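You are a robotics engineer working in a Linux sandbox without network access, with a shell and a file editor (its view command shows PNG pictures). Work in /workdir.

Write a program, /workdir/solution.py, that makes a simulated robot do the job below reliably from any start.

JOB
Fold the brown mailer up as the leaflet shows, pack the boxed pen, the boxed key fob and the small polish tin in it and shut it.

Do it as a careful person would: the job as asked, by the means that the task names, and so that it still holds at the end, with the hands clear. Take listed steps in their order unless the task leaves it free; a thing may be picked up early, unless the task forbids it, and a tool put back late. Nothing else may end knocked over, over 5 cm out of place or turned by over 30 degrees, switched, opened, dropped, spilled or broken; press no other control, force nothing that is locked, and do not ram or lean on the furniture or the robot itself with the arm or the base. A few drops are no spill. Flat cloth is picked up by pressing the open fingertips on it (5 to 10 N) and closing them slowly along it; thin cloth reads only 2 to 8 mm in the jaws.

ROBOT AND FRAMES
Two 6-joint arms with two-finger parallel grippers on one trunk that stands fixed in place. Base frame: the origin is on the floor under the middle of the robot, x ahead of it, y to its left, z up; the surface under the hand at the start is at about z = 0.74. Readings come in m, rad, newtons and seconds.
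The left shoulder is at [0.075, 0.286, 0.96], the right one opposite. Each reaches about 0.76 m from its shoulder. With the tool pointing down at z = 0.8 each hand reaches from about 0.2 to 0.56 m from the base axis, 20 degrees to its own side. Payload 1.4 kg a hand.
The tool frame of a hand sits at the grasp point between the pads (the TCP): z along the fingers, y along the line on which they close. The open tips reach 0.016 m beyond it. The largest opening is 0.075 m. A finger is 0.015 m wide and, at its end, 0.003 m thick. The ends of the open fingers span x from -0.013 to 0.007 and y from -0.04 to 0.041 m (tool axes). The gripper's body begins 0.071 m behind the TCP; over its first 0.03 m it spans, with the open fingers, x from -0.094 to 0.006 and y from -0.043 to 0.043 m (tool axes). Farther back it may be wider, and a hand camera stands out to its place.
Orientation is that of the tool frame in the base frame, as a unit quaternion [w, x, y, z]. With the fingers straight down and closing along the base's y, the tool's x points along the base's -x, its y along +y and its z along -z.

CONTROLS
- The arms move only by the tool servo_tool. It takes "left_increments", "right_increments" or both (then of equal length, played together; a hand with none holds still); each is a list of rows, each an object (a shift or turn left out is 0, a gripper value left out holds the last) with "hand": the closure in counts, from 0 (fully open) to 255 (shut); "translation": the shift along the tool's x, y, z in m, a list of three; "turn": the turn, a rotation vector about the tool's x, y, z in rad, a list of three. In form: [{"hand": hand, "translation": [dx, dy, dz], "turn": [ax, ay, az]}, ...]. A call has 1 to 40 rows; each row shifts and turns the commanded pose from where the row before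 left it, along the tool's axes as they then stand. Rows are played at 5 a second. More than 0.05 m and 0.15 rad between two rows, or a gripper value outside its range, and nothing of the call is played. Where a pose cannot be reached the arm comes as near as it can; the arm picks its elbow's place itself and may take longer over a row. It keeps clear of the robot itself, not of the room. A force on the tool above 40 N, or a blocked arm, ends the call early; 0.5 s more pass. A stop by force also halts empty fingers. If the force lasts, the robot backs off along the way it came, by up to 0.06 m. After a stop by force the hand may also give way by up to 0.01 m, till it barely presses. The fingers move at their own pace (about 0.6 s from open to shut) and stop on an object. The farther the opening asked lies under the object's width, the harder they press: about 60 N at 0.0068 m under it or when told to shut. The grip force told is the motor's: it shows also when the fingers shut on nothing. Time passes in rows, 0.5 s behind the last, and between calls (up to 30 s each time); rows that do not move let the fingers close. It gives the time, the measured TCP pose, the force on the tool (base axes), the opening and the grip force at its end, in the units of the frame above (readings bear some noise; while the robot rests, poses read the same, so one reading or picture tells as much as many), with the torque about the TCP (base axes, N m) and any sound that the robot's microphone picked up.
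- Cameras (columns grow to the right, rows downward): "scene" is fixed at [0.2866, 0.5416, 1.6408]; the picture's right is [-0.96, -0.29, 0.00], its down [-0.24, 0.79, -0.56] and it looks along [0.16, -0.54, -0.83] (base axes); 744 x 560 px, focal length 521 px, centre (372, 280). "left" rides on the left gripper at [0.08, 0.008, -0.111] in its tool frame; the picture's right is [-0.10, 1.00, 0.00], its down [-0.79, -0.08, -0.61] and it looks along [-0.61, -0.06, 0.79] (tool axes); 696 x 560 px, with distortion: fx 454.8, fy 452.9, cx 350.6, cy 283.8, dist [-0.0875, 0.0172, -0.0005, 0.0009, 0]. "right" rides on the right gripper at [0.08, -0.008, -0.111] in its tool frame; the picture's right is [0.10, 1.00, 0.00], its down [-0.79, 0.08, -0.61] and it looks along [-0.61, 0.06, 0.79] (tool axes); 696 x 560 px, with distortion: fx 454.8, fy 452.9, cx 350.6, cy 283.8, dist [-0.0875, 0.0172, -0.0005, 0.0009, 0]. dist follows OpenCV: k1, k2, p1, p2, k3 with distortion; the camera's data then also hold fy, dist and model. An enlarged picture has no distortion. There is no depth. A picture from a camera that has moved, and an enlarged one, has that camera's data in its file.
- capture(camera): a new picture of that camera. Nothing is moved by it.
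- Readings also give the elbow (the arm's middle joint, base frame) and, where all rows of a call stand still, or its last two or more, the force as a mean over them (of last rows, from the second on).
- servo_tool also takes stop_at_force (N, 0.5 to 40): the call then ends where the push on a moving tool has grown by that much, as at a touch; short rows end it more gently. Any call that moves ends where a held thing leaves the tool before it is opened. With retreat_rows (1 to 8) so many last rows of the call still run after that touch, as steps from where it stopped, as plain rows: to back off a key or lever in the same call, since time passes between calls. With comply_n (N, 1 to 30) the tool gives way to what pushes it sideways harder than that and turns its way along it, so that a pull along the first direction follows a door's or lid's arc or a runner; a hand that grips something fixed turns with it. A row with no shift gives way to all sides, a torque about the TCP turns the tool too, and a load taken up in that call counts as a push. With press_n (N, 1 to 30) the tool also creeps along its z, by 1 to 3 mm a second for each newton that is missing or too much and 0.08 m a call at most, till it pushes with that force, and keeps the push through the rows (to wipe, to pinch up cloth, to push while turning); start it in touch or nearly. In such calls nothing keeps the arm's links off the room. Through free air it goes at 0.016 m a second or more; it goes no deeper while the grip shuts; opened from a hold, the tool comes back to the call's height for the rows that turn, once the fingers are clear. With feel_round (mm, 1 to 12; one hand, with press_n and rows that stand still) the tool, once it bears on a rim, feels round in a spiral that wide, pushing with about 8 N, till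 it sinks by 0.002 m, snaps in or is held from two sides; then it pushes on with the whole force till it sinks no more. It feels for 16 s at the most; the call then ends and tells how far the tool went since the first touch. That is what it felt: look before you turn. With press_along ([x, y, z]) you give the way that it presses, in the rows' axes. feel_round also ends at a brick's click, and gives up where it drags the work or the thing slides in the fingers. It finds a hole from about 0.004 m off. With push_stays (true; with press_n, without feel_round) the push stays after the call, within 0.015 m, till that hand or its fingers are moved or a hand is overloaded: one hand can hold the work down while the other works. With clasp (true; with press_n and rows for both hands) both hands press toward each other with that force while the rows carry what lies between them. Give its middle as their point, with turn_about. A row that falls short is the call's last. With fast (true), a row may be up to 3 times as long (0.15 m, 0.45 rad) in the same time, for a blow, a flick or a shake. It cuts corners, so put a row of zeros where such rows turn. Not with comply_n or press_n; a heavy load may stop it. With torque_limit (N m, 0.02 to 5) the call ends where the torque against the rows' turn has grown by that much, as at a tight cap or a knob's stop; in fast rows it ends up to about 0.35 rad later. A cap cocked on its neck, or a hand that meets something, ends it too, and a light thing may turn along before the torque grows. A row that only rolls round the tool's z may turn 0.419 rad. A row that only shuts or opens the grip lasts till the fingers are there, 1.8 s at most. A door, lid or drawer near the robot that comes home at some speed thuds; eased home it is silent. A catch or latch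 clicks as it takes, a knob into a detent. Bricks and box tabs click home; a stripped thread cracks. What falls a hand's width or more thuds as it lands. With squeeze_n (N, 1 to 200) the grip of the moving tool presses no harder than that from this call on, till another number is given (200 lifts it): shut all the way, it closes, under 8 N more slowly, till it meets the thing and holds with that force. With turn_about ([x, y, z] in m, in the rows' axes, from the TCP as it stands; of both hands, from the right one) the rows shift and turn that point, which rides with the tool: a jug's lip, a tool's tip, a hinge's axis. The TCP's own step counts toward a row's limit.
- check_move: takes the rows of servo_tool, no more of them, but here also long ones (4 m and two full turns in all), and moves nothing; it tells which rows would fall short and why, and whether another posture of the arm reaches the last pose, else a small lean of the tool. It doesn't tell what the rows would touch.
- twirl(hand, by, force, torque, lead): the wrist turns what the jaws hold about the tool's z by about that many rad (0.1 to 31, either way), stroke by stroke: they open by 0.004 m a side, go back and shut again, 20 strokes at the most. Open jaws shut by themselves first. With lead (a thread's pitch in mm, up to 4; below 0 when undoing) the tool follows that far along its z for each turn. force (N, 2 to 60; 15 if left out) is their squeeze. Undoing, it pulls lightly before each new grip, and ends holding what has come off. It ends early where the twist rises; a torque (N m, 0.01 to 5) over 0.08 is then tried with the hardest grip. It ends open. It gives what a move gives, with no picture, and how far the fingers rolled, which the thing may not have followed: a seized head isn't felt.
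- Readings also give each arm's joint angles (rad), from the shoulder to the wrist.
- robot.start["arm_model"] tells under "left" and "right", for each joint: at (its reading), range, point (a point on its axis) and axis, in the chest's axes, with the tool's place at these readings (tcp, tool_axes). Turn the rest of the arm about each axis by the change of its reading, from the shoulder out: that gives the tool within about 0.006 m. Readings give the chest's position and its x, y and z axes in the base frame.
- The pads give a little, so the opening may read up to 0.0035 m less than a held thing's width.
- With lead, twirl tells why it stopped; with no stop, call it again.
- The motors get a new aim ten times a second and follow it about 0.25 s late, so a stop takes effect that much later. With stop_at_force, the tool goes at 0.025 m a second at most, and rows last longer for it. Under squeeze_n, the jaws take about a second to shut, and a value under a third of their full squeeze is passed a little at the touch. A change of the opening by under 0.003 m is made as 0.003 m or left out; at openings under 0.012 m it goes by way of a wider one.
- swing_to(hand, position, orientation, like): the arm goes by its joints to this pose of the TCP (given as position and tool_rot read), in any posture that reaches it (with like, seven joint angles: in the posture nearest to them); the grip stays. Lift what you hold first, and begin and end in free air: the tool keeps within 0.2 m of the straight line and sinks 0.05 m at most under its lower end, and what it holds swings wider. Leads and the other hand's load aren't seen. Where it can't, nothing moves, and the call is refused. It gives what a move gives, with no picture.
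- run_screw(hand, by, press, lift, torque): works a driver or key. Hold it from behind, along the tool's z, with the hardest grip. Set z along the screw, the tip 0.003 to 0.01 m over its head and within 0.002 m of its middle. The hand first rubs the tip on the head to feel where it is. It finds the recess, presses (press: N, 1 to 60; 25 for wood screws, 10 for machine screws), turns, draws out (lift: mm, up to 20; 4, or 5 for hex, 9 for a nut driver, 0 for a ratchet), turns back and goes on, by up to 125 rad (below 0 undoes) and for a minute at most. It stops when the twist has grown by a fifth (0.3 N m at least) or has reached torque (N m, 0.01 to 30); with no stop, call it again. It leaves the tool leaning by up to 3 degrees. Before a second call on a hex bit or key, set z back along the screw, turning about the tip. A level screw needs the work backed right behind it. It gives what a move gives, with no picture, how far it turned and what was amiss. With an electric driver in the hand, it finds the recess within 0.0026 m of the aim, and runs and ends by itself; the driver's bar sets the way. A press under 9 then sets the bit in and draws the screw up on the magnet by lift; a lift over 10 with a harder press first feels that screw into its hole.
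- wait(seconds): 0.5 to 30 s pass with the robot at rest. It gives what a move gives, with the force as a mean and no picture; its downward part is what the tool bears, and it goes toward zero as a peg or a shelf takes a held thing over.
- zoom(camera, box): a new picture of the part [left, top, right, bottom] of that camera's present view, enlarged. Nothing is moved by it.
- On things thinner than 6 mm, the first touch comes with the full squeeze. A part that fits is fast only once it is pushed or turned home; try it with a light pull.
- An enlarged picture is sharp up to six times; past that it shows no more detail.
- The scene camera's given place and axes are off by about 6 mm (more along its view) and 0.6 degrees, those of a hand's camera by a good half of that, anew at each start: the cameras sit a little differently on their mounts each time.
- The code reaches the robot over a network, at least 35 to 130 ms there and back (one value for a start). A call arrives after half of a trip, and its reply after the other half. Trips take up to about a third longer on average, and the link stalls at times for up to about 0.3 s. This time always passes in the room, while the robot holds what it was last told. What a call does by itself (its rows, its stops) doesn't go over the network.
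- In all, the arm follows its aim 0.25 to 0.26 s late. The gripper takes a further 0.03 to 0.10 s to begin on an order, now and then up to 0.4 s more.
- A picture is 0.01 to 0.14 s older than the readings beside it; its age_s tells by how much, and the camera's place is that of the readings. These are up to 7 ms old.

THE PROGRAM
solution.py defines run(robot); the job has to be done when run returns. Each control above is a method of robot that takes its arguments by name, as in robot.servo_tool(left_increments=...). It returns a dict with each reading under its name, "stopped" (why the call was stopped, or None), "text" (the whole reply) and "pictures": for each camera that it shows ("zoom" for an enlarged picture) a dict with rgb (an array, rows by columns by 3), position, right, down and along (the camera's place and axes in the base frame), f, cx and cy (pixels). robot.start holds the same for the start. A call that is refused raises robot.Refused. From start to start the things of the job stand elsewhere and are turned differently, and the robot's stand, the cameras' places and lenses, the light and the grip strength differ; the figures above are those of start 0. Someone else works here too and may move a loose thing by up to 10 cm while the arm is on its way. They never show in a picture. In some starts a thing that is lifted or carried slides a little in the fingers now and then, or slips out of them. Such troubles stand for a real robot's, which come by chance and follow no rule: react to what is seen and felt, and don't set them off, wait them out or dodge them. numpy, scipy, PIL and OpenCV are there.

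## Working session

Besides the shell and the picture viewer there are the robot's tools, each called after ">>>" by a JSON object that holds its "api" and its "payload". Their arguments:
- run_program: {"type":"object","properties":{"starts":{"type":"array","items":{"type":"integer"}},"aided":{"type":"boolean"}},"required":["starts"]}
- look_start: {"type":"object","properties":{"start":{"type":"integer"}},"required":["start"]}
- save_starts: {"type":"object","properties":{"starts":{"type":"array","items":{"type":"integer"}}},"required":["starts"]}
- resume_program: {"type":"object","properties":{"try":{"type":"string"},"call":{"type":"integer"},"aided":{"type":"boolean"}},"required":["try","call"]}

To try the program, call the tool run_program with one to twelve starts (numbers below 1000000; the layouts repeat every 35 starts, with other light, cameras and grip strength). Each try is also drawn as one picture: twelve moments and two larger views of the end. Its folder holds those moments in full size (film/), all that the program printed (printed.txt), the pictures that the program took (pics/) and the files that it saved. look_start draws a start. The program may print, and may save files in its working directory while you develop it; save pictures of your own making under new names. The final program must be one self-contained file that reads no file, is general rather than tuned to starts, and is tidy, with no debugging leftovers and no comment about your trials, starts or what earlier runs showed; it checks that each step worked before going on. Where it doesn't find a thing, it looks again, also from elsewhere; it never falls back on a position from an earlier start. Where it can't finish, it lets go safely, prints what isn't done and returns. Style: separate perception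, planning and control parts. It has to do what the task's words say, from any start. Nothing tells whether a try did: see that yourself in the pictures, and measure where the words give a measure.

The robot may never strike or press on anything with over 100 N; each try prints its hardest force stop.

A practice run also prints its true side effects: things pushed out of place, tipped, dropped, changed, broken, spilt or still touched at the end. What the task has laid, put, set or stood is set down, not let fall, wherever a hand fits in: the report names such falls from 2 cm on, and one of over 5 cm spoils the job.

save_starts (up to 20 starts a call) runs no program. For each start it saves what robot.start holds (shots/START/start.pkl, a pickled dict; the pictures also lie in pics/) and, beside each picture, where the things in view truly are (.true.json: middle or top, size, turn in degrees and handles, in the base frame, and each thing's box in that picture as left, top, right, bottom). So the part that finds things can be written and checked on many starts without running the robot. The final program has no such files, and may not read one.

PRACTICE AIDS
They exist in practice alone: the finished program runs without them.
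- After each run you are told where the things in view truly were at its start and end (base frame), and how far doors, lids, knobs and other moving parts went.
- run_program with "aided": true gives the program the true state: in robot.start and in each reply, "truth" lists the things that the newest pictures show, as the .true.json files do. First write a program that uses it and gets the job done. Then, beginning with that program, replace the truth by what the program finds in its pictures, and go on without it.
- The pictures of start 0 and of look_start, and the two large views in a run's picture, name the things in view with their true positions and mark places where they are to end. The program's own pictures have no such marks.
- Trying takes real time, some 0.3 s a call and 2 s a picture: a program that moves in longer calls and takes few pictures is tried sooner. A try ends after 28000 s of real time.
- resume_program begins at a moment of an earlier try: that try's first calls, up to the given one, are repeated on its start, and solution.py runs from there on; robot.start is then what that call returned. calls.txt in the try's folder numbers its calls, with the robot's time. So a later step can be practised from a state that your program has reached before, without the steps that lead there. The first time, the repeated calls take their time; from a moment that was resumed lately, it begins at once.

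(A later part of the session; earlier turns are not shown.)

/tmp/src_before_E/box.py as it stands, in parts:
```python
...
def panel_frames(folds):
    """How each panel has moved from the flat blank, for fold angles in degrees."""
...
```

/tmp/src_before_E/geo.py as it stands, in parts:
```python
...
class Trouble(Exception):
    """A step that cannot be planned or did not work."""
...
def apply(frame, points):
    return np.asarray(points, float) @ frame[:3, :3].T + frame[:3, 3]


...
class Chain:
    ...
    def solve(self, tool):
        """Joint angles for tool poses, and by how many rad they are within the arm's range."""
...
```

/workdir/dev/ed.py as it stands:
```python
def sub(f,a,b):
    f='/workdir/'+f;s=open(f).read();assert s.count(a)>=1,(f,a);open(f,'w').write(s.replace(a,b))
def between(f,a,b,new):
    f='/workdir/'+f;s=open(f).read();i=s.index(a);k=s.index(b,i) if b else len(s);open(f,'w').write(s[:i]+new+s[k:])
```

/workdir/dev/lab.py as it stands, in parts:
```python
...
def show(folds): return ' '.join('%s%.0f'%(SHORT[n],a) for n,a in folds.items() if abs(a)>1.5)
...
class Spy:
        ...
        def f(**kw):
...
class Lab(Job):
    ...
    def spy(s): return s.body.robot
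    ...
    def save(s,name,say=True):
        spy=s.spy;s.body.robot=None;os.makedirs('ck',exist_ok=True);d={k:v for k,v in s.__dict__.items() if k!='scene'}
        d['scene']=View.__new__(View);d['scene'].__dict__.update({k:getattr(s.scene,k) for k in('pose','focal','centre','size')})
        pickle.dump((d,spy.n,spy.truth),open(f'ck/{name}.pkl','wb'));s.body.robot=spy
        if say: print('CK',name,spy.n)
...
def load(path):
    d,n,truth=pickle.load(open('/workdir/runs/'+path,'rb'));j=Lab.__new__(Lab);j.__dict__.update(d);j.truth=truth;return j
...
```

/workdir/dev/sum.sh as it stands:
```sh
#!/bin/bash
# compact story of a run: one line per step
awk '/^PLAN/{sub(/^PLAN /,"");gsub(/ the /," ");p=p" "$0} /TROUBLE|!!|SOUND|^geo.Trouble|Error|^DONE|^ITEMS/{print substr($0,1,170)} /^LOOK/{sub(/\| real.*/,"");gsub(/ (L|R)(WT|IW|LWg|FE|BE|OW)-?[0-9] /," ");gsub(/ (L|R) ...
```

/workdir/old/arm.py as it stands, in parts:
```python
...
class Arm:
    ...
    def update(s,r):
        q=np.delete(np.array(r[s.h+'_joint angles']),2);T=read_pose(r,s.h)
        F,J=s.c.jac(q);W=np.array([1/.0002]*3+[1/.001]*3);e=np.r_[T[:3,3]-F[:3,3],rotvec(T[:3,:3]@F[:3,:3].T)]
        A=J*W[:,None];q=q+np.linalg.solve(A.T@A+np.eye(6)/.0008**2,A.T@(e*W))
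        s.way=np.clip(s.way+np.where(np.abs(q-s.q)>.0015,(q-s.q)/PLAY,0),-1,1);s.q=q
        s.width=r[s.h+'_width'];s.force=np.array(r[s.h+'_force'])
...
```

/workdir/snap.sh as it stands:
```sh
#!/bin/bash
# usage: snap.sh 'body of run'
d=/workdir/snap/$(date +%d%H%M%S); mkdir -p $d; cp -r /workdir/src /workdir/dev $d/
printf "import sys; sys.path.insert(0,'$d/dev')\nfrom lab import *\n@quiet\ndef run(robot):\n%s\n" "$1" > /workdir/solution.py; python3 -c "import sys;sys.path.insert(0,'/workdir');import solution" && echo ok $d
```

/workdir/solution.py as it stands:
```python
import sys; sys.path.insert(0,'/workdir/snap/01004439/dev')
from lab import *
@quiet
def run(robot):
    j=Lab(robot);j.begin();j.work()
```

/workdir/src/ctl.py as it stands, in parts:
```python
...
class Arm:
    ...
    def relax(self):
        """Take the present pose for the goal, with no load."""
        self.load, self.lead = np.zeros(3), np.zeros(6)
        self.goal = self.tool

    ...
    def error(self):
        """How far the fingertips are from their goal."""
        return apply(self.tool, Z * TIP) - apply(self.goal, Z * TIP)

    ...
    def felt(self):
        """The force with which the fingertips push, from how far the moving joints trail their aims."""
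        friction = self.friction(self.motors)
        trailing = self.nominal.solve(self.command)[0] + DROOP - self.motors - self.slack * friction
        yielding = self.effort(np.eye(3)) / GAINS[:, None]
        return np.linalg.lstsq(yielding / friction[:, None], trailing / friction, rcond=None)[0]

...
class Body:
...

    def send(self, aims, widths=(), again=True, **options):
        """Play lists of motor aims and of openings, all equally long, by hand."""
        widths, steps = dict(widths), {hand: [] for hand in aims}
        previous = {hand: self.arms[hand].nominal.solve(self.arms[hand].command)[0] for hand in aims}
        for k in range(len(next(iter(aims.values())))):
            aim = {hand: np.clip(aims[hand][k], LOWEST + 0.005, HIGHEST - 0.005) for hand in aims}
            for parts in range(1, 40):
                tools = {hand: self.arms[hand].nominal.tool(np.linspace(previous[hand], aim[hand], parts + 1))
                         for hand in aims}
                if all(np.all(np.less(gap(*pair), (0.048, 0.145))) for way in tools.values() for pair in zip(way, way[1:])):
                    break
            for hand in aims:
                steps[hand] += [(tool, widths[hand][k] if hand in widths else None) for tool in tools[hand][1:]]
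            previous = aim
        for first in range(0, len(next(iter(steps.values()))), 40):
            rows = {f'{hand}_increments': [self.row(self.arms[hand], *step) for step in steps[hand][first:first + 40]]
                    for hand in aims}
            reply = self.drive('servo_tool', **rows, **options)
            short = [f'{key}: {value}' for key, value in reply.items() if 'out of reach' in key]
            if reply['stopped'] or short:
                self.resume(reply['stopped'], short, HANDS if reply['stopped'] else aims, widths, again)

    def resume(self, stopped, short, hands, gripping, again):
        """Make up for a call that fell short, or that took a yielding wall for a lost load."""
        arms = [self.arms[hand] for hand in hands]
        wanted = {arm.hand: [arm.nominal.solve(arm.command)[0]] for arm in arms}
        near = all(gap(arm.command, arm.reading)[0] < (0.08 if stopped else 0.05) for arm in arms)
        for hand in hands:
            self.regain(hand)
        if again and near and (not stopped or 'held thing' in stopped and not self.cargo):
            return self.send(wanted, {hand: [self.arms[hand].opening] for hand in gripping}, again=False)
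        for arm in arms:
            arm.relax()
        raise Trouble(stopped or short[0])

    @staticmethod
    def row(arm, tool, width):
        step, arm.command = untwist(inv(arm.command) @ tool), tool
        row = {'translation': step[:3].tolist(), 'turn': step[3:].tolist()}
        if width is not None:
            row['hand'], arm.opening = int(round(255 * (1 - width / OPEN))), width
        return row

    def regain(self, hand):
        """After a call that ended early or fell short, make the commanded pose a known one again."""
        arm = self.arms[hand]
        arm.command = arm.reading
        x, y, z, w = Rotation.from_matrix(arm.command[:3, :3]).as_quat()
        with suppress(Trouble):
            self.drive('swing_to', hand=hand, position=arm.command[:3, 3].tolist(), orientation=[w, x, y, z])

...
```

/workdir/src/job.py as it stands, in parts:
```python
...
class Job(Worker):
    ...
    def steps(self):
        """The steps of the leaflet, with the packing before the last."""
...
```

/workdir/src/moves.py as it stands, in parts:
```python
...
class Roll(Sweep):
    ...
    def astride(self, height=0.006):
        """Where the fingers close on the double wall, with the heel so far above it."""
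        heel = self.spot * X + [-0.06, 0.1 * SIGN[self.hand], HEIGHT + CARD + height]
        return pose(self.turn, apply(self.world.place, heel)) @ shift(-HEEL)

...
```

```bash
cd /workdir; for n in 17 9 0 5 11 2; do head -1 runs/095_start$n/log.txt | cut -c1-100; tail -1 runs/095_start$n/log.txt; done; ls -l --time-style=full-iso runs/095_start*/log.txt /tmp/dry{3,4,21}.txt | cut -c30-; ps aux --sort=-%cpu | head -4 | cut -c1-150; for n in 0 5 11 2; do echo == $n; awk '/PLAN roll/{c++} c==1' runs/095_start$n/log.txt | grep -v "FORCE\|stage [0-9][0-9] \|stage 1[0-5]\|confirm\|clamped" | cut -c1-140 | head -48; done
```

```text
/workdir/runs/095_start17 Fri Jan  1 00:45:23 2027
real 1958 cpu 184
/workdir/runs/095_start9 Fri Jan  1 00:45:07 2027
real 3086 cpu 256
/workdir/runs/095_start0 Fri Jan  1 00:45:07 2027
real 3544 cpu 186
/workdir/runs/095_start5 Fri Jan  1 00:45:05 2027
real 3116 cpu 176
/workdir/runs/095_start11 Fri Jan  1 00:45:23 2027
real 2983 cpu 205
/workdir/runs/095_start2 Fri Jan  1 00:45:05 2027
real 3518 cpu 195
2 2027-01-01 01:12:23.828220281 +0000 /tmp/dry21.txt
2 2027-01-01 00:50:29.992172261 +0000 /tmp/dry3.txt
8 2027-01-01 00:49:41.600170493 +0000 /tmp/dry4.txt
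3 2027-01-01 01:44:10.963512257 +0000 runs/095_start0/log.txt
8 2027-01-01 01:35:06.113816493 +0000 runs/095_start11/log.txt
9 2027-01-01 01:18:01.509156194 +0000 runs/095_start17/log.txt
3 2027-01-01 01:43:43.926461389 +0000 runs/095_start2/log.txt
9 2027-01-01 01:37:01.106616659 +0000 runs/095_start5/log.txt
3 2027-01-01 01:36:33.737025580 +0000 runs/095_start9/log.txt
USER       PID %CPU %MEM    VSZ   RSS TTY      STAT START   TIME COMMAND
root         1  0.2  0.3  67184 15212 ?        S<Ll  2026   3:42 /process_api --firecracker-init --addr 0.0.0.0:2024 --max-ws-buffer-size 32768 --bloc
root     18197  0.0  0.0      0     0 ?        I    01:35   0:00 [kworker/0:1-events]
== 0
PLAN roll the right inner wall over 0.55
    Roll right 228 z [ 7.4 -0.  -6.7] x [-6.7  0.  -7.4] spot [  15. -228.    0.] f0.00
    FrontClamp left 0 z [ 0.3 -3.8 -9.2] x [ 0.   9.2 -3.8] spot [-63.  50.  46.] f0.00
   moved 765 mailer [7. 2. 0.] yaw-2 tilt0
  in 774 1486s [ 2.3 -7.   1.1] F[-1.5  0.8  1. ] k1.0 FW88 BW76 ROW35 RWT31 RIW7
  stage 170 779 1495s [ 3.2 -0.1  5.8] F[-1.1 -0.2 -1.7] k0.8 FW88 ROW90 RWT63 RIW25
  stage 200 780 1496s [1.6 1.6 3.2] F[-0.6 -1.5 -2.1] k1.1 FW88 BW76 ROW88 RWT51 RIW71
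  stage 228 781 1498s [ 2.5  7.2 10.5] F[ 0.6 -2.6 -3.7] k1.2 FW88 BW76 ROW88 RWT45 RIW90
  settled 783 1500s [3.6 5.3 5.4] F[-1.4 -4.7 -2.5] k1.5 FW88 BW76 ROW89 RWT41 RIW98
  pinch 0.0122 789 1508s [ 8.1  3.7 12.9] F[ 4.9  0.9 -8.6] k1.5 FW88 BW79 ROW90 RWT52 RIW121
  pinch 0.0082 790 1511s [ 7.6  2.9 12.2] F[ 3.5  0.9 -7.2] k1.5 FW88 BW80 ROW90 RWT55 RIW124
  press 10 0.0143 794 1517s [ 7.8  2.9 11.7] F[-0.1 -5.  -8.8] k1.5 FW88 BW82 ROW90 RWT56 RIW120
  press 16 0.0139 795 1519s [ 7.9  3.2 12.1] F[  1.   -5.1 -14.7] k1.5 FW88 BW82 ROW90 RWT60 RIW116
  press 22 0.0139 796 1520s [6.6 2.2 8.8] F[  3.3  -4.4 -19.9] k1.5 FW88 BW82 ROW90 RWT66 RIW111
  press 28 0.0139 797 1521s [6.4 2.9 6.5] F[  4.2  -4.8 -25.3] k1.5 FW88 BW83 ROW90 RWT69 RIW107
  press 28 0.0139 798 1522s [6.4 2.8 6.5] F[  4.1  -4.8 -25.2] k1.5 FW88 BW83 ROW90 RWT70 RIW107
  worked 8 0.0122 799 1530s [6.4 3.1 6.1] F[  2.2  -6.  -24.3] k1.5 FW88 BW83 ROW90 RWT69 RIW108
  worked 8 0.0122 800 1531s [6.4 3.2 6.1] F[  2.1  -6.  -24.2] k1.5 FW88 BW83 ROW90 RWT69 RIW108
  press 10 0.0122 801 1532s [6.8 3.1 7.2] F[  2.9  -3.1 -16.5] k1.5 FW88 BW83 ROW90 RWT69 RIW108
  press 16 0.0122 802 1533s [7.4 3.8 8.5] F[  6.   -2.  -22.9] k1.5 FW88 BW83 ROW90 RWT69 RIW109
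  press 22 0.0119 803 1534s [6.9 3.5 7.6] F[  3.   -4.3 -19.7] k1.5 FW88 BW83 ROW90 RWT69 RIW109
  press 28 0.0119 804 1536s [6.4 3.4 6.2] F[  4.   -4.5 -25.4] k1.5 FW88 BW83 ROW90 RWT69 RIW109
  press 28 0.0119 805 1537s [6.4 3.2 6. ] F[  2.3  -5.5 -25.1] k1.5 FW88 BW83 ROW90 RWT69 RIW109
  worked 12 0.0102 806 1540s [6.6 3.1 5.9] F[  2.3  -5.5 -24.9] k1.5 FW88 BW83 ROW90 RWT69 RIW109
  worked 12 0.0129 807 1541s [6.6 3.6 6.1] F[  3.   -4.3 -27.4] k1.5 FW88 BW83 ROW90 RWT70 RIW108
  press 10 0.0129 808 1542s [7.4 3.1 7.2] F[  3.   -2.6 -17.3] k1.5 FW88 BW83 ROW90 RWT70 RIW108
  press 16 0.0129 809 1544s [7.7 3.6 8.6] F[  6.2  -1.5 -23.8] k1.5 FW88 BW83 ROW90 RWT70 RIW108
  press 22 0.0129 810 1545s [7.3 3.6 9.2] F[  3.9  -3.5 -22.1] k1.5 FW88 BW83 ROW90 RWT70 RIW108
  press 28 0.0129 811 1546s [6.9 3.3 6.3] F[  4.1  -4.  -26.3] k1.5 FW88 BW83 ROW90 RWT70 RIW108
  press 28 0.0129 812 1547s [7.  3.2 6. ] F[  4.   -4.1 -26.1] k1.5 FW88 BW83 ROW90 RWT70 RIW108
  worked 18 0.0099 813 1550s [7.2 3.4 6.3] F[  4.   -4.5 -25.4] k1.5 FW88 BW83 ROW90 RWT69 RIW110
  worked 18 0.0136 814 1551s [7.1 4.2 6.1] F[  1.5  -6.3 -23.4] k1.5 FW88 BW83 ROW90 RWT70 RIW108
  press 10 0.0136 815 1553s [7.7 4.6 7.6] F[  2.3  -3.5 -15.8] k1.5 FW88 BW83 ROW90 RWT70 RIW108
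  press 16 0.0136 816 1554s [8.2 5.3 9. ] F[  4.9  -2.6 -20.6] k1.5 FW88 BW83 ROW90 RWT70 RIW109
  press 22 0.0136 817 1555s [7.5 4.7 7.8] F[  2.7  -4.1 -20.1] k1.5 FW88 BW83 ROW90 RWT70 RIW108
  press 28 0.0136 818 1556s [7.2 4.9 6.3] F[  3.8  -4.3 -25.9] k1.5 FW88 BW83 ROW90 RWT70 RIW108
  press 28 0.0136 819 1557s [7.2 4.9 6.3] F[  3.8  -4.3 -25.9] k1.5 FW88 BW83 ROW90 RWT70 RIW108
  worked 25 0.0099 820 1560s [7.3 3.9 6.1] F[  4.8  -3.2 -28. ] k1.5 FW88 BW83 ROW90 RWT69 RIW110
  worked 25 0.0133 821 1562s [7.1 4.7 6. ] F[  2.2  -5.2 -25.6] k1.5 FW88 BW83 ROW90 RWT70 RIW109
  press 10 0.0133 822 1563s [8.3 4.3 7.4] F[  2.3  -3.  -16.6] k1.5 FW88 BW83 ROW90 RWT70 RIW109
  press 16 0.0133 823 1564s [8.7 5.4 9.4] F[  4.3  -2.5 -20.5] k1.5 FW88 BW83 ROW90 RWT70 RIW109
  press 22 0.0133 824 1565s [8.1 4.9 9.7] F[  3.2  -3.5 -21.4] k1.5 FW88 BW83 ROW90 RWT70 RIW109
  press 28 0.0133 825 1566s [7.8 4.6 6.4] F[  3.5  -4.5 -25.4] k1.5 FW88 BW83 ROW90 RWT70 RIW109
  press 28 0.0133 826 1568s [7.8 4.6 6.3] F[  3.5  -4.5 -25.3] k1.5 FW88 BW83 ROW90 RWT70 RIW108
  worked 12 0.0099 827 1570s [7.6 4.4 6.4] F[  5.2  -2.7 -29.2] k1.5 FW88 BW83 ROW90 RWT69 RIW110
  worked 12 0.0133 828 1572s [7.7 4.6 6.1] F[  2.1  -5.4 -25.3] k1.5 FW88 BW83 ROW90 RWT70 RIW109
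  press 10 0.0136 829 1573s [8.3 4.6 7.5] F[  2.4  -3.  -16.7] k1.5 FW88 BW83 ROW90 RWT70 RIW109
  press 16 0.0133 830 1574s [8.7 5.5 9.5] F[  5.1  -2.  -21.9] k1.5 FW88 BW83 ROW90 RWT70 RIW109
== 5
PLAN roll the right inner wall over 0.60
    Roll right 228 z [ 7.4  0.  -6.7] x [-6.7 -0.  -7.4] spot [  15. -228.    0.] f0.00
    FrontClamp left 0 z [ 0.3 -3.8 -9.2] x [ 0.   9.2 -3.8] spot [-63.  50.  46.] f0.00
   moved 642 mailer [7. 1. 0.] yaw-1 tilt0
  in 651 1295s [ 4.9 -8.   3.2] F[-1.1  1.4  0.8] k1.0 FW87 BW76 ROW35 RWT20 RIW11
  stage 171 656 1304s [4.1 3.2 6. ] F[-0.8 -0.2 -1.4] k0.8 FW88 ROW90 RWT62 RIW22
  stage 201 657 1306s [2.8 3.6 3.6] F[-0.2 -1.1 -2.8] k1.1 FW88 BW76 ROW89 RWT51 RIW67
  stage 228 658 1307s [3.4 6.5 9.4] F[ 0.9 -2.2 -3.4] k1.2 FW88 ROW88 RWT45 RIW89
  settled 660 1309s [3.9 5.3 4.6] F[-0.3 -3.8 -2. ] k1.5 FW88 ROW89 RWT41 RIW97
   !! 665 stopped stopped in row 1 (right hand): the held thing left the tool; the commanded pose is now the measured one
   !! 668 stopped stopped in row 2 (right hand): the held thing left the tool; the commanded pose is now the measured one
  TROUBLE stopped in row 2 (right hand): the held thing left the tool; the commanded pose is now the measured one 670 1320s 
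LOOK 681 1342s sh0.90 n876 d7 (0.416 0.162 6.9) r0 FW78 BW78 L9 LFE83 LBE79 LOW39 LWT13 LIW2 RFE82 RBE82 ROW51 RWT43 RIW49 | true RIW63 | re
== 11
PLAN roll the right inner wall over 0.65
    Roll right 228 z [ 7.4  0.  -6.7] x [-6.7 -0.  -7.4] spot [  15. -228.    0.] f0.00
    FrontClamp left 0 z [ 0.3 -3.8 -9.2] x [ 0.   9.2 -3.8] spot [-63.  50.  46.] f0.00
   moved 758 mailer [7. 1. 1.] yaw-1 tilt0
  in 766 1473s [ 4.3 -5.3  2. ] F[-3.8 -0.3  5.2] k1.0 FW88 BW74 ROW42 RWT23 RIW6
  stage 168 771 1482s [ 6.5 -1.2  5.2] F[-3.7 -1.2  3.4] k1.0 FW88 BW74 ROW90 RWT60 RIW29
  stage 198 772 1483s [ 4.4 -0.   2.7] F[-2.9 -1.7  1.2] k1.2 FW88 BW74 ROW89 RWT43 RIW79
  stage 228 773 1485s [ 6.9  9.5 10.4] F[-3.  -4.2  1.9] k1.2 FW88 BW74 ROW89 RWT38 RIW93
  settled 775 1486s [5.6 7.2 7.6] F[-5.7 -6.2  3.5] k1.6 FW88 BW74 ROW89 RWT35 RIW98
  pinch 0.0252 781 1495s [ 7.6  9.4 14.3] F[ 2.6  0.2 -5.4] k1.6 FW88 BW76 ROW90 RWT36 RIW115
  pinch 0.0185 782 1498s [ 7.6  6.5 14.1] F[ 3.1  0.8 -6. ] k1.6 FW88 BW78 ROW90 RWT44 RIW117
  pinch 0.0089 783 1502s [ 6.6  3.1 13.2] F[ 2.4  1.2 -5. ] k1.6 FW88 BW80 ROW90 RWT53 RIW124
  press 10 0.0129 787 1507s [8.3 5.2 8.4] F[-0.7 -5.7 -5.2] k1.6 FW88 BW82 ROW90 RWT54 RIW122
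  press 16 0.0126 788 1508s [8.2 5.6 8.2] F[  1.6  -4.8 -10.5] k1.6 FW88 BW82 ROW90 RWT56 RIW119
  press 22 0.0122 789 1509s [7.  5.4 6.5] F[  1.5  -6.2 -16.1] k1.6 FW88 BW82 ROW90 RWT62 RIW114
  press 28 0.0122 790 1510s [6.  5.1 1.3] F[  2.2  -6.7 -21. ] k1.6 FW88 BW82 ROW90 RWT66 RIW110
  press 28 0.0122 791 1512s [6.1 5.2 1. ] F[  2.1  -6.8 -20.8] k1.6 FW88 BW83 ROW90 RWT69 RIW107
  worked 8 0.0104 792 1514s [6.1 4.6 0.8] F[  2.3  -6.5 -21.4] k1.6 FW88 BW83 ROW90 RWT70 RIW109
  worked 8 0.0129 793 1516s [6.  4.4 0.1] F[  2.6  -6.  -23.6] k1.6 FW88 BW83 ROW90 RWT70 RIW108
  press 10 0.0129 794 1517s [7.4 3.5 3.7] F[  1.2  -3.6 -13.4] k1.6 FW88 BW83 ROW90 RWT70 RIW108
  press 16 0.0129 795 1518s [8.2 4.9 6.2] F[  1.6  -4.4 -12.4] k1.6 FW88 BW83 ROW90 RWT70 RIW108
  press 22 0.0129 796 1519s [7.4 4.7 5.5] F[  2.1  -5.4 -15.4] k1.6 FW88 BW83 ROW90 RWT70 RIW108
  press 28 0.0129 797 1520s [6.5 4.3 1.1] F[  2.9  -5.8 -20.5] k1.6 FW88 BW83 ROW90 RWT70 RIW108
  press 28 0.0129 798 1522s [6.5 4.2 1.1] F[  2.9  -5.8 -20.6] k1.6 FW88 BW83 ROW90 RWT70 RIW108
  worked 12 0.0115 799 1529s [6.6 4.4 0.9] F[  2.9  -5.9 -20.3] k1.6 FW88 BW83 ROW90 RWT69 RIW109
  worked 12 0.0141 800 1530s [6.4 5.1 0.6] F[  1.6  -7.2 -19.9] k1.6 FW88 BW83 ROW90 RWT70 RIW108
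  press 10 0.0141 801 1532s [7.4 4.6 3.6] F[  1.4  -3.4 -13.7] k1.6 FW88 BW83 ROW90 RWT70 RIW108
  press 16 0.0141 802 1533s [7.4 4.5 4.5] F[  0.5  -5.2 -12.9] k1.6 FW88 BW83 ROW90 RWT70 RIW108
  press 22 0.0141 803 1534s [7.8 5.4 5.6] F[  2.1  -5.3 -15.5] k1.6 FW88 BW83 ROW90 RWT70 RIW108
  press 28 0.0141 804 1535s [6.8 5.2 0.9] F[  3.   -5.7 -20.7] k1.6 FW88 BW83 ROW90 RWT70 RIW108
  press 28 0.0141 805 1536s [6.7 5.  0.9] F[  2.9  -5.7 -20.6] k1.6 FW88 BW83 ROW90 RWT70 RIW108
  worked 18 0.0104 806 1539s [6.7 4.9 0.7] F[  3.3  -5.2 -21.8] k1.6 FW88 BW83 ROW90 RWT69 RIW109
  worked 18 0.0129 807 1541s [6.6 5.2 0.6] F[  1.5  -7.1 -20.1] k1.6 FW88 BW83 ROW90 RWT70 RIW108
  press 10 0.0129 808 1542s [7.6 4.3 3.5] F[  1.3  -3.3 -13.8] k1.6 FW88 BW83 ROW90 RWT70 RIW108
  press 16 0.0129 809 1543s [8.4 5.7 5.9] F[  1.6  -4.3 -12.2] k1.6 FW88 BW83 ROW90 RWT70 RIW108
  press 22 0.0129 810 1544s [7.9 5.9 5.6] F[  2.2  -5.2 -15.8] k1.6 FW88 BW83 ROW90 RWT70 RIW108
  press 28 0.0129 811 1545s [7.  5.5 0.9] F[  3.   -5.6 -20.8] k1.6 FW88 BW83 ROW90 RWT70 RIW108
  press 28 0.0129 812 1546s [6.9 5.4 0.9] F[  2.9  -5.6 -20.8] k1.6 FW88 BW83 ROW90 RWT70 RIW108
  worked 25 0.0100 813 1549s [7.  5.  0.8] F[  3.2  -5.2 -21.7] k1.6 FW88 BW83 ROW90 RWT69 RIW109
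  worked 25 0.0126 814 1551s [7.2 5.2 0.9] F[  2.7  -5.8 -20.5] k1.6 FW88 BW83 ROW90 RWT70 RIW108
  press 10 0.0129 815 1552s [8.  4.4 3.6] F[  2.3  -2.3 -13.4] k1.6 FW88 BW83 ROW90 RWT70 RIW109
  press 16 0.0129 816 1553s [8.  4.7 4.9] F[  1.5  -4.2 -12.6] k1.6 FW88 BW83 ROW90 RWT70 RIW109
  press 22 0.0126 817 1554s [8.1 5.3 5.8] F[  1.9  -5.4 -15.3] k1.6 FW88 BW83 ROW90 RWT70 RIW108
  press 28 0.0126 818 1555s [7.1 4.9 0.9] F[  2.4  -6.1 -19.7] k1.6 FW88 BW83 ROW90 RWT70 RIW108
  press 28 0.0126 819 1556s [7.1 4.8 0.8] F[  2.4  -6.1 -19.7] k1.6 FW88 BW83 ROW90 RWT70 RIW108
  worked 12 0.0107 820 1559s [7.1 4.8 0.8] F[  2.4  -6.2 -19.6] k1.6 FW88 BW83 ROW90 RWT69 RIW109
  worked 12 0.0133 821 1561s [7.  5.3 0.4] F[  1.1  -7.5 -19.2] k1.6 FW88 BW83 ROW90 RWT70 RIW108
  press 10 0.0133 822 1562s [8.1 4.5 3.4] F[  0.5  -4.1 -12.1] k1.6 FW88 BW83 ROW90 RWT70 RIW108
== 2
PLAN roll the right inner wall over 0.56
    Roll right 228 z [ 7.1  0.7 -7. ] x [-7.  -0.7 -7.1] spot [  15. -228.    0.] f0.00
    FrontClamp left 0 z [ 0.3 -2.6 -9.7] x [ 0.   9.7 -2.6] spot [-63.  65.  46.] f0.00
   moved 803 mailer [4. 1. 0.] yaw-1 tilt0
  in 812 1595s [ 0.9 -8.3 -1.2] F[-1.5  0.8  1.4] k1.0 FW87 BW76 ROW19 RWT29 RIW8
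  stage 169 818 1605s [1.8 2.6 4.7] F[-0.7 -0.6 -2.4] k0.9 FW87 ROW90 RWT55 RIW37
  stage 199 819 1607s [1.2 3.8 5.3] F[-0.7 -2.  -1.6] k1.1 FW87 ROW90 RWT39 RIW80
  stage 228 820 1609s [ 4.  12.8 14.2] F[ 0.5 -3.3 -3.6] k1.3 FW87 BW72 ROW89 RWT33 RIW94
  settled 822 1610s [ 4.2 11.  12. ] F[ 0.4 -5.1 -5.2] k1.7 FW87 ROW89 RWT30 RIW100
  pinch 0.0300 828 1620s [13.1  9.4 19.3] F[-2.6 -1.4 -1.3] k1.7 FW87 BW75 ROW90 RWT31 RIW114
  pinch 0.0270 829 1623s [13.4  8.  19. ] F[-2.5 -1.2 -1.7] k1.7 FW87 BW76 ROW90 RWT35 RIW115
  pinch 0.0211 830 1626s [13.6  5.4 18.8] F[-1.8 -0.5 -2.9] k1.7 FW87 BW77 ROW90 RWT41 RIW117
  pinch 0.0166 831 1629s [13.7  3.5 18.4] F[-1.4 -0.1 -3.6] k1.7 FW87 BW79 ROW90 RWT47 RIW118
  pinch 0.0092 832 1632s [14.3  0.6 18. ] F[ 0.7  1.3 -4.9] k1.7 FW87 BW80 ROW90 RWT54 RIW124
  press 10 0.0133 836 1637s [14.   1.2 13.6] F[-1.5 -4.6 -9. ] k1.7 FW87 BW82 ROW90 RWT54 RIW122
   !! 837 stopped stopped in row 3 (right hand): the held thing left the tool; the commanded pose is now the measured one
  TROUBLE stopped in row 3 (right hand): the held thing left the tool; the commanded pose is now the measured one 839 1640s 
   moved 844 mailer [ 0. -4. -1.] yaw+0 tilt0
   moved 845 mailer [-11.  -1.  13.] yaw-2 tilt7
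   moved 846 mailer [  0.  15. -13.] yaw+2 tilt0
LOOK 850 1656s sh0.89 n811 d16 (0.423 0.191 8.0) r0 FW79 BW79 L9 LFE82 LBE82 LOW40 LWT14 LIW4 RFE15 RBE78 ROW51 RWT42 RIW62 | true RFE85 RWT
```

```bash
cd /workdir; dev/sum.sh 093_start9 | cut -c1-200 | head; cat > /tmp/e2.py <<'EOF'
import sys;sys.path.insert(0,'/workdir/dev')
from ed import *
sub('src/ctl.py',"again=True, **options):","again=4, **options):")
between('src/ctl.py',"    def resume(self","    @staticmethod",'''    def resume(self, stopped, short, hands, gripping, again):
        """Make up for a call that fell short, or that took a yielding wall for a lost load."""
        arms = [self.arms[hand] for hand in hands]
        wanted = {arm.hand: [arm.nominal.solve(arm.command)[0]] for arm in arms}
        left = max(gap(arm.command, arm.reading)[0] - 0.005 * np.linalg.norm(arm.load) for arm in arms)
        for hand in hands:
            self.regain(hand)
        if again and left < 0.05 and (not stopped or 'held thing' in stopped and not self.cargo):
            return self.send(wanted, {hand: [self.arms[hand].opening] for hand in gripping}, again - 1 if stopped else 0)
        for arm in arms:
            arm.relax()
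        raise Trouble(stopped or short[0])

''')
EOF
python3 /tmp/e2.py; cat > dev/lk.py <<'EOF'
from lab import *
def tab(j,m,tag):
    t=j.spy.truth;h=m.hand;F=dict(FLAT);F.update({n:t[n]['now'] for n in PANELS if n in t});a=j.arms[h]
    p=apply(panel_frames(F)[h+' inner wall'],[0,.249*SIGN[h],CARD/2])*1e3
    v=lambda n:'%.1f%s'%(F[n],'' if n in j.spy.fresh else '~')
    R=j.world.place[:3,:3].T
    print(tag,j.spy.n,'w%.1f'%(a.width*1e3),*[v(h+' '+n) for n in('outer wall','wall top','inner wall')],'v%.2f z%.2f'%(abs(p[1]),p[2]),'ears',v(h+' front ear'),v(h+' back ear'),'FW',v('front wall'),'BW',v('back wall'),'F',R@a.felt(),'e',R@a.error()*1e3)
class Stop(Exception): pass
class Lk(Lab):
    def lock(s,m):
        s.m=m;s.save('pinched');tab(s,m,'start');s.experiment(m);raise Stop()
    def let_go(s,h): super().let_go(h)
    def roll(s,m,h): s.h=h;super().roll(m,h)
    def experiment(s,m):
        body,hand,arm=s.body,m.hand,s.arms[m.hand]
        clicks,arm.contact,out=body.clicks,HEEL,3*SIGN[hand]*s.world.place[:3,1]
        def do(tag,f,*a,**k):
            f(hand,*a,**k);tab(s,m,tag)
            if body.clicks>clicks: raise Stop()
        do('out',body.bear,out);do('loose',body.grip,.013);do('go',body.go,m.astride(-.002),step=.003,force=out)
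        for f in(10,16,22,26,26,26): do('press%d'%f,body.bear,out+m.thrust*f)
        s.save('pressed')
        for q in(8,15,25): do('pinch%d'%q,body.pinch,q,10);do('loose',body.grip,.0135)
        for k in range(3):
            do('ease',body.bear,out+m.thrust*12);do('ease',body.bear,out+m.thrust*4);do('pinch40',body.pinch,40,8);do('pinch5',body.pinch,5,4)
            for f in(10,16,22,26): do('press%d'%f,body.bear,out+m.thrust*f)
            do('loose',body.grip,.0135);do('loose',body.grip,.017)
EOF
./snap.sh "    from lk import Lk
    j=restore(robot,'092_start9/ck/0719.pkl',Lk);j.k=11;j.work()"; python3 -c "
import sys;sys.path.insert(0,'dev')
from lab import *
j=load('092_start9/ck/0719.pkl');print(j.k,show(j.world.folds),[(k,s.goal) for k,s in enumerate(j.steps())][9:14])"
```

```text
   !! 132 stopped stopped in row 3 (left hand): the force on the tool passed its limit at 40 N (the readings are from after the stop); the commanded pose is now the measu
  TROUBLE stopped in row 3 (left hand): the force on the tool passed its limit at 40 N (the readings are from after the stop); the commanded pose is now the measured one 
 lift front wall 1.21> 153 285s sh0.92 d76 (0.442 0.153 23.1) FW17 BW34 L-3 RLWg-2 
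ok /workdir/snap/01021138
10 FW70 BW69 L8 LFE85 LBE81 LOW40 LWT17 RFE81 RBE80 ROW41 RWT17 RIW6 [(9, 'fold up the right wall'), (10, 'fold up the left wall'), (11, 'roll the right inner wall over'), (12, 'roll the left inner wall over'), (13, 'fold the right lid wing')]
```

```bash
cd /workdir; ls runs/095_start11/ck | tr '\n' ' '; grep -B2 -m1 "PLAN roll" runs/095_start11/log.txt | cut -c1-200; ls -d runs/09[0-3]* | tr '\n' ' '; head -5 runs/093_start9/log.txt | cut -c1-150
```

```text
0038.pkl 0043.pkl 0071.pkl 0098.pkl 0126.pkl 0150.pkl 0182.pkl 0217.pkl 0245.pkl 0272.pkl 0300.pkl 0327.pkl 0354.pkl 0381.pkl 0409.pkl 0439.pkl 0468.pkl 0492.pkl 0518.pkl 0544.pkl 0570.pkl 0594.pkl 0622.pkl 0650.pkl 0678.pkl 0704.pkl 0728.pkl 0753.pkl 0853.pkl 0881.pkl 0905.pkl 0968.pkl 0994.pkl 1035.pkl fail.pkl   off 746 1434s [ 2.7 -0.5 -1.2] F[-1.9  1.6  4. ] k2.0 FW78 BW79 L10 RBE81
LOOK 753 1447s sh0.90 n847 d1 (0.417 0.227 6.4) r0 FW77 BW76 L10 LFE87 LBE75 LOW23 LWT12 LIW7 RFE81 RBE82 ROW41 RWT18 RIW7 | true  | real 1907 cpu 183
PLAN roll the right inner wall over 0.65
runs/090_start5 runs/091_start0 runs/091_start17 runs/091_start9 runs/092_start0 runs/092_start11 runs/092_start17 runs/092_start2 runs/092_start5 runs/092_start9 runs/093_start9 /workdir/runs/093_start9 Thu Dec 31 22:50:57 2026
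PLAN lift the front wall 1.21
    Rock left 18 z [ 1.8 -5.8 -8. ] x [-5.6  6.1 -5.7] spot [160.  20.   3.] f0.71
    Prop right 42 z [ 5.7  0.  -8.2] x [ -0. -10.  -0.] spot [-131.5  -75.     0. ] f0.00
    Press left 0 z [-1.9 -3.8 -9.1] x [-2.   9.2 -3.4] spot [ 10. -80.   3.] f0.00
```

```bash
cd /workdir; ./snap.sh "    from lk import Lk
    j=restore(robot,'095_start11/ck/0753.pkl',Lk);j.work()"
```

```text
ok /workdir/snap/01021157
```

>>> {"api": "resume_program", "payload": {"try": "runs/095_start11", "call": 753, "aided": true}}

```text
start 11: the program ran to its end; ended at 1640 s after 124 calls; force stops 0; side effects: mb box front is still touched; mb box right front ear is still touched; mb box right back ear is still touched; mb box right inner is still touched; picture: runs/096_start11/film.png
truly, at the start (base frame, m): brown mailer middle [0.365, 0.245, 0.741], turned -98.0 degrees; boxed pen middle [0.378, -0.173, 0.766], turned 64.0 degrees; brown mailer inside top [0.369, 0.245, 0.743], turned -98.0 degrees; boxed key fob middle [0.393, -0.098, 0.766], turned 64.0 degrees; small polish tin middle [0.506, -0.161, 0.766], turned 64.0 degrees; brown mailer back wall middle [0.461, 0.231, 0.741], turned to -0.0 degrees (shut 90.0, open 0.0); brown mailer right outer wall middle [0.345, 0.108, 0.741], turned to 0.0 degrees (shut 90.0, open 0.0); brown mailer front wall middle [0.269, 0.259, 0.741], turned to 0.0 degrees (shut 90.0, open 0.0); brown mailer right back ear middle [0.441, 0.105, 0.741], turned to 0.0 degrees (shut 90.0, open 0.0); brown mailer right wall top middle [0.339, 0.069, 0.741], turned to 0.0 degrees (shut 90.0, open 0.0); brown mailer right front ear middle [0.252, 0.133, 0.741], turned to -0.0 degrees (shut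 90.0, open 0.0); order board middle [0.421, -0.153, 0.749], turned 64.0 degrees; brown mailer left outer wall middle [0.385, 0.383, 0.741], turned to 0.0 degrees (shut 90.0, open 0.0); brown mailer right inner wall middle [0.334, 0.032, 0.741], turned to 0.0 degrees (shut 90.0, open 0.0); brown mailer lid middle [0.555, 0.217, 0.741], turned to -0.0 degrees (shut 90.0, open 0.0); brown mailer left back ear middle [0.478, 0.358, 0.741], turned to 0.0 degrees (shut 90.0, open 0.0)
truly, at the end (base frame, m): brown mailer middle [0.401, 0.235, 0.742], turned -86.0 degrees; boxed pen middle [0.378, -0.173, 0.766], turned 64.0 degrees; brown mailer inside top [0.405, 0.235, 0.743], turned -86.0 degrees; boxed key fob middle [0.393, -0.098, 0.766], turned 64.0 degrees; brown mailer right back ear middle [0.451, 0.137, 0.781], turned to 88.1 degrees (shut 90.0, open 0.0); brown mailer right front ear middle [0.374, 0.132, 0.776], turned to 87.4 degrees (shut 90.0, open 0.0); brown mailer right outer wall middle [0.411, 0.096, 0.744], turned to 4.2 degrees (shut 90.0, open 0.0); brown mailer right inner wall middle [0.411, 0.087, 0.768], turned to 108.4 degrees (shut 90.0, open 0.0); brown mailer left front ear middle [0.36, 0.334, 0.776], turned to 86.0 degrees (shut 90.0, open 0.0); brown mailer front wall middle [0.34, 0.231, 0.777], turned to 89.8 degrees (shut 90.0, open 0.0); brown mailer right wall top middle [0.413, 0.059, 0.749], turned to 38.8 degrees (shut 90.0, open 0.0); brown mailer left outer wall middle [0.392, 0.37, 0.756], turned to 24.8 degrees (shut 90.0, open 0.0); brown mailer back wall middle [0.471, 0.24, 0.776], turned to 76.0 degrees (shut 90.0, open 0.0); brown mailer left back ear middle [0.437, 0.345, 0.781], turned to 74.3 degrees (shut 90.0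, open 0.0); brown mailer right lid wing middle [0.493, 0.122, 0.87], turned to -0.0 degrees (shut 90.0, open 0.0); brown mailer left wall top middle [0.389, 0.405, 0.774], turned to 16.2 degrees (shut 90.0, open 0.0)
truly, parts that move: brown mailer back wall turns from 90 (shut) to 0 (open) degrees: -0 at the start, -0 to 92.2 on the way, 76 at the end; brown mailer right outer wall turns from 90 (shut) to 0 (open) degrees: 0 at the start, 0 to 90.4 on the way, 4.2 at the end; brown mailer front wall turns from 90 (shut) to 0 (open) degrees: 0 at the start, 0 to 144.2 on the way, 89.8 at the end; brown mailer right back ear turns from 90 (shut) to 0 (open) degrees: 0 at the start, -9.6 to 149.2 on the way, 88.1 at the end; brown mailer right wall top turns from 90 (shut) to 0 (open) degrees: 0 at the start, -0.5 to 58.5 on the way, 38.8 at the end; brown mailer right front ear turns from 90 (shut) to 0 (open) degrees: -0 at the start, -14.1 to 155.9 on the way, 87.4 at the end; brown mailer left outer wall turns from 90 (shut) to 0 (open) degrees: 0 at the start, 0 to 69.6 on the way, 24.8 at the end; brown mailer right inner wall turns from 90 (shut) to 0 (open) degrees: 0 at the start, -1.3 to 124.6 on the way, 108.4 at the end
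EXC Stop()
```

```bash
cd /workdir; awk '/pinch /{p=1} p' runs/096_start11/log.txt | grep -v FORCE | cut -c1-150
```

```text
  pinch 0.0259 783 1496s [ 8.7  9.4 14.3] F[-0.  -0.8 -4.6] k1.6 FW88 BW76 ROW90 RWT36 RIW115
  pinch 0.0192 784 1499s [ 8.9  6.6 14.1] F[ 1.3  0.5 -4.9] k1.6 FW88 BW78 ROW90 RWT43 RIW117
  pinch 0.0089 785 1502s [ 7.8  3.1 13.2] F[ 0.7  1.1 -4.1] k1.6 FW88 BW79 ROW90 RWT53 RIW125
CK pinched 785
start 785 w8.9 90.4 52.7 124.6 v94.74 z8.44 ears 90.0 90.0 FW 88.0 BW 79.4 F [ 0.7  1.1 -4.1] e [ 7.8  3.1 13.2]
out 786 w8.9 90.4 53.9 124.1 v95.48 z8.29 ears 90.0 90.0 FW 88.0 BW 80.0 F [-0.  -1.4 -5.6] e [ 8.5  3.1 13.9]
loose 787 w14.4 90.3 45.9 123.1 v85.50 z10.19 ears 89.9 89.8 FW 88.0 BW 80.7 F [-2.8 -5.3 -0.4] e [ 8.8  4.2 13.9]
go 788 w13.3 90.3 48.8 122.1 v87.49 z9.55 ears 89.9 89.9 FW 88.0 BW 81.0 F [-0.6 -3.2 -1.4] e [ 8.9  3.7 19.2]
press10 789 w13.3 90.3 51.8 122.1 v90.79 z8.82 ears 89.9 89.9 FW 88.0 BW 81.4 F [-0.9 -5.3 -6.1] e [8.6 5.3 9.6]
   !! 790 stopped stopped in row 2 (right hand): the held thing left the tool; the commanded pose is now the measured one
  TROUBLE stopped in row 2 (right hand): the held thing left the tool; the commanded pose is now the measured one 792 1510s 
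   moved 797 mailer [ 1. -5. -1.] yaw+0 tilt0
   moved 798 mailer [-12. -17.  26.] yaw-6 tilt14
   moved 799 mailer [  0.  24. -26.] yaw+3 tilt0
LOOK 803 1528s sh0.90 n810 d17 (0.410 0.231 2.8) r0 FW78 BW78 L10 LFE87 LBE75 LOW26 LWT11 LIW8 RFE82 RBE82 ROW52 RWT41 RIW61 | true RWT29 RIW73 | real
PLAN roll the right inner wall over 0.58
    Roll right 228 z [ 7.1 -0.  -7.1] x [-7.1  0.  -7.1] spot [  15. -228.    0.] f0.00
    FrontClamp left 0 z [ 0.3 -5.  -8.7] x [ 0.   8.7 -5. ] spot [-63.  50.  46.] f0.00
  confirm 806 1534s sh0.86 n283 d0
   moved 810 mailer [5. 1. 0.] yaw-1 tilt0
  clamped 0.0026 812 1544s [3.1 1.5 3.1] F[ 0.5 -0.9 -2.5] k0.0 FW88 BW75 L9
  in 819 1555s [-0.1  0.9  1.9] F[-0.1 -0.2  0.5] k1.0 FW88 ROW50 RWT29 RIW73
  stage 80 820 1556s [-1.5  7.4  1.2] F[-0.3 -0.4 -0.1] k1.0 FW88 ROW50 RWT30 RIW73
  stage 109 821 1558s [  3.6 -10.6   2.8] F[ 2.8  2.2 -5.7] k0.5 FW88 ROW34 RWT34 RIW84
  stage 139 822 1560s [  3.2 -13.    2.4] F[ 0.8  2.3 -4.2] k0.5 FW88 ROW25 RWT34 RIW88
  stage 169 823 1561s [  2.7 -14.7  -1.8] F[-0.3  1.2 -0.8] k0.5 FW88 ROW13 RWT35 RIW93
  stage 199 824 1563s [  0.1 -16.4  -8.7] F[-0.5  0.8  0. ] k0.5 FW88 ROW2 RWT35 RIW90
  stage 228 825 1565s [ -2.2 -16.2 -11. ] F[-0.1  0.6  0.3] k0.5 FW88 RWT31 RIW78
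  settled 827 1566s [ -0.8 -11.   -2.5] F[ 1.8  2.9 -0.8] k0.5 FW88 ROW6 RWT35 RIW84
  pinch 0.0022 832 1574s [-0.6  2.3  1.6] F[ 0.1 -0.3 -0. ] k0.5 FW88 BW76 ROW9 RWT37 RIW108
CK pinched 832
start 832 w2.2 9.4 37.3 108.2 v116.33 z46.86 ears 87.0 86.6 FW 88.1 BW 75.5 F [ 0.1 -0.3 -0. ] e [-0.6  2.3  1.6]
out 833 w2.2 9.4 37.3 108.2 v116.33 z46.86 ears 87.1 86.7 FW 88.1 BW 75.6 F [-1.8 -2.4  1. ] e [-0.5  3.   1.7]
loose 834 w12.9 3.6 37.4 107.1 v121.46 z46.34 ears 81.4 81.3 FW 88.2 BW 75.6 F [-1.9 -2.3  1. ] e [-0.3  2.5  1.5]
go 835 w12.9 -0.0 38.4 107.8 v123.02 z43.55 ears 81.1 81.3 FW 88.2 BW 75.6 F [-1.4 -1.3 -0.4] e [-1.1  1.1  4.3]
press10 836 w12.9 -0.0 36.9 114.5 v119.94 z38.13 ears 82.9 82.8 FW 88.2 BW 75.5 F [-0.1 -4.  -7.6] e [1.1 4.4 0.4]
press16 837 w12.9 -0.0 36.9 114.5 v119.94 z38.13 ears 82.9 82.8 FW 88.2 BW 75.5 F [  1.1  -4.1 -13.5] e [1.1 4.8 0.3]
press22 838 w12.9 -0.0 36.8 114.5 v120.00 z38.23 ears 82.9 82.8 FW 88.3 BW 75.5 F [  3.4  -2.9 -19.7] e [-0.   4.  -0.8]
press26 839 w12.9 -0.0 36.7 114.5 v120.06 z38.32 ears 82.9 82.7 FW 88.5 BW 75.5 F [  3.7  -3.5 -22.5] e [-1.   2.7 -6.1]
press26 840 w12.9 -0.0 36.7 114.6 v120.01 z38.22 ears 82.9 82.7 FW 88.6 BW 75.5 F [  3.6  -3.5 -22.4] e [-0.9  2.7 -6. ]
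press26 841 w12.9 -0.0 36.7 114.6 v120.01 z38.22 ears 82.9 82.7 FW 88.6 BW 75.5 F [  3.6  -3.5 -22.4] e [-0.8  2.7 -6. ]
CK pressed 841
pinch8 842 w3.7 0.1 36.5 113.8 v120.53 z39.27 ears 82.9 81.9 FW 89.0 BW 75.5 F [  3.   -1.3 -25.4] e [-1.5 -0.7 -6.4]
loose 843 w13.3 0.1 36.5 113.4 v120.77 z39.68 ears 82.8 82.7 FW 89.3 BW 75.5 F [  2.2  -4.4 -23.2] e [ 0.6  2.8 -6. ]
pinch15 844 w3.7 0.0 36.0 113.1 v121.35 z40.42 ears 83.4 81.5 FW 89.5 BW 75.6 F [  3.7  -0.4 -28.8] e [-0.5 -1.1 -6.9]
loose 845 w13.3 0.1 35.9 113.3 v121.23 z40.34 ears 82.5 82.5 FW 89.6 BW 75.6 F [  2.9  -4.3 -25.1] e [ 1.   2.1 -6.2]
pinch25 846 w3.7 0.2 36.0 112.6 v121.52 z40.99 ears 83.6 81.4 FW 89.6 BW 75.6 F [  3.9  -0.4 -29.8] e [ 0.2 -1.4 -6.3]
loose 847 w13.3 0.1 35.5 113.1 v121.63 z40.91 ears 82.3 82.3 FW 89.7 BW 75.6 F [  3.4  -4.2 -26.2] e [ 2.1  1.8 -5.8]
ease 848 w13.3 0.1 35.7 112.9 v121.61 z40.93 ears 82.3 82.2 FW 89.7 BW 75.6 F [  1.9  -0.9 -20.9] e [ 3.2  3.7 -2. ]
ease 849 w13.3 0.1 35.8 112.7 v121.67 z41.04 ears 82.3 82.2 FW 89.7 BW 75.6 F [  0.4  -0.7 -13.6] e [ 3.2  3.1 -2.4]
pinch40 850 w2.6 5.4 37.4 112.0 v117.35 z41.74 ears 88.6 88.2 FW 89.1 BW 75.9 F [  0.7  -1.6 -11.6] e [ 3.   3.1 -1.8]
pinch5 851 w3.0 5.3 37.5 112.0 v117.36 z41.61 ears 88.4 88.3 FW 89.1 BW 75.9 F [  0.7  -1.6 -11.5] e [ 3.   3.1 -1.8]
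press10 852 w3.0 5.3 37.5 112.0 v117.36 z41.61 ears 88.4 88.3 FW 89.1 BW 75.9 F [  0.8  -2.5 -13.3] e [ 3.2  4.4 -0.1]
press16 853 w3.0 5.3 37.5 112.0 v117.36 z41.61 ears 88.4 88.3 FW 89.1 BW 75.9 F [  1.1  -3.3 -15.4] e [3.2 5.3 1.1]
press22 854 w3.0 5.2 37.5 112.0 v117.43 z41.59 ears 88.4 88.3 FW 89.1 BW 75.9 F [  2.2  -3.6 -20.9] e [ 2.3  4.7 -0.6]
press26 855 w3.0 5.2 37.5 112.0 v117.43 z41.59 ears 88.4 88.3 FW 89.1 BW 75.9 F [  2.5  -4.3 -23.4] e [ 1.2  3.5 -4.9]
loose 856 w13.3 4.3 37.6 111.5 v118.26 z41.80 ears 87.5 87.9 FW 89.4 BW 75.9 F [  2.7  -5.3 -23.3] e [ 3.1  7.6 -3.6]
loose 857 w17.0 4.0 37.7 111.3 v118.52 z41.83 ears 87.3 87.6 FW 89.5 BW 75.9 F [  2.6  -5.5 -23.1] e [ 3.6  9.2 -2.9]
ease 858 w17.0 4.0 37.7 111.2 v118.57 z41.94 ears 87.2 87.6 FW 89.6 BW 75.9 F [  2.1  -2.3 -20.3] e [ 4.2  8.8 -1.5]
ease 859 w17.0 4.0 37.7 111.2 v118.57 z41.94 ears 87.1 87.5 FW 89.6 BW 75.9 F [  0.3  -2.5 -12.4] e [ 4.2  7.9 -2. ]
pinch40 860 w2.2 6.1 38.0 110.4 v117.31 z43.03 ears 89.4 88.8 FW 89.3 BW 76.0 F [  1.8   0.8 -14.8] e [ 3.5  4.  -2.1]
pinch5 861 w3.0 6.0 38.0 110.4 v117.38 z43.01 ears 88.9 88.9 FW 89.2 BW 76.0 F [  1.8   0.8 -14.8] e [ 3.6  4.  -2.1]
press10 862 w3.0 5.9 38.0 110.4 v117.45 z42.98 ears 88.9 88.9 FW 89.2 BW 76.0 F [  2.1   0.1 -17.5] e [ 3.9  5.4 -0.1]
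press16 863 w3.0 5.9 38.0 110.4 v117.45 z42.98 ears 88.9 88.9 FW 89.2 BW 76.0 F [  2.3  -1.2 -18. ] e [4.  6.  1.2]
press22 864 w3.0 5.9 38.1 110.4 v117.39 z42.88 ears 88.9 88.9 FW 89.2 BW 76.1 F [  3.3  -2.  -22.1] e [ 3.4  5.  -0.1]
press26 865 w3.0 5.9 38.1 110.4 v117.39 z42.88 ears 88.8 88.9 FW 89.2 BW 76.1 F [  2.7  -3.7 -25. ] e [ 2.2  4.1 -4.3]
loose 866 w13.3 4.7 38.1 109.9 v118.53 z43.11 ears 87.8 88.4 FW 89.6 BW 76.0 F [  3.3  -4.8 -26.2] e [ 3.9  7.9 -2.8]
loose 867 w17.0 4.3 38.2 109.7 v118.86 z43.12 ears 87.5 88.1 FW 89.7 BW 76.0 F [  2.3  -5.6 -23.1] e [ 4.4  9.2 -3.3]
ease 868 w17.0 4.4 38.2 109.7 v118.79 z43.14 ears 87.4 88.0 FW 89.7 BW 76.0 F [  3.   -1.1 -20.7] e [ 5.4  9.4 -1.1]
ease 869 w17.0 4.4 38.2 109.6 v118.85 z43.25 ears 87.4 88.0 FW 89.7 BW 76.0 F [  0.1  -2.5 -12.8] e [ 5.2  8.4 -1.9]
pinch40 870 w2.6 6.4 38.5 109.0 v117.51 z44.11 ears 89.9 89.2 FW 89.4 BW 76.0 F [  2.3   0.8 -16. ] e [ 5.2  3.8 -1.9]
pinch5 871 w3.0 6.3 38.5 109.0 v117.58 z44.08 ears 89.6 89.3 FW 89.4 BW 76.0 F [  2.3   0.7 -15.9] e [ 5.2  3.9 -2. ]
press10 872 w3.0 6.3 38.5 109.0 v117.58 z44.08 ears 89.5 89.3 FW 89.4 BW 76.0 F [  2.9  -0.8 -16.9] e [ 5.8  4.1 -0.3]
press16 873 w3.0 6.2 38.5 109.0 v117.66 z44.06 ears 89.5 89.3 FW 89.4 BW 76.0 F [  2.8  -1.8 -17.8] e [6.  5.4 1.6]
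press22 874 w3.0 6.2 38.6 109.0 v117.60 z43.96 ears 89.5 89.3 FW 89.4 BW 76.0 F [  3.9  -2.1 -23.1] e [5.  4.8 0.3]
press26 875 w3.0 6.2 38.6 109.0 v117.60 z43.96 ears 89.4 89.2 FW 89.4 BW 76.0 F [  3.2  -3.8 -25.9] e [ 4.2  3.9 -3.7]
loose 876 w13.3 4.7 38.7 108.6 v118.86 z43.90 ears 87.8 88.5 FW 89.7 BW 76.0 F [  2.4  -5.3 -23.5] e [ 5.   7.9 -3. ]
loose 877 w17.0 4.2 38.8 108.4 v119.28 z43.87 ears 87.4 88.1 FW 89.8 BW 76.0 F [  2.3  -5.5 -23.4] e [ 5.5  9.5 -2.2]
  File "/workdir/snap/01021157/dev/lk.py", line 13, in roll
    def roll(s,m,h): s.h=h;super().roll(m,h)
                           ~~~~~~~~~~~~^^^^^
  File "/workdir/snap/01021157/src/job.py", line 373, in roll
    self.lock(move)
    ~~~~~~~~~^^^^^^
  File "/workdir/snap/01021157/dev/lk.py", line 11, in lock
    s.m=m;s.save('pinched');tab(s,m,'start');s.experiment(m);raise Stop()
                                                             ^^^^^^^^^^^^
lk.Stop

CK fail 877
real 403 cpu 6
```

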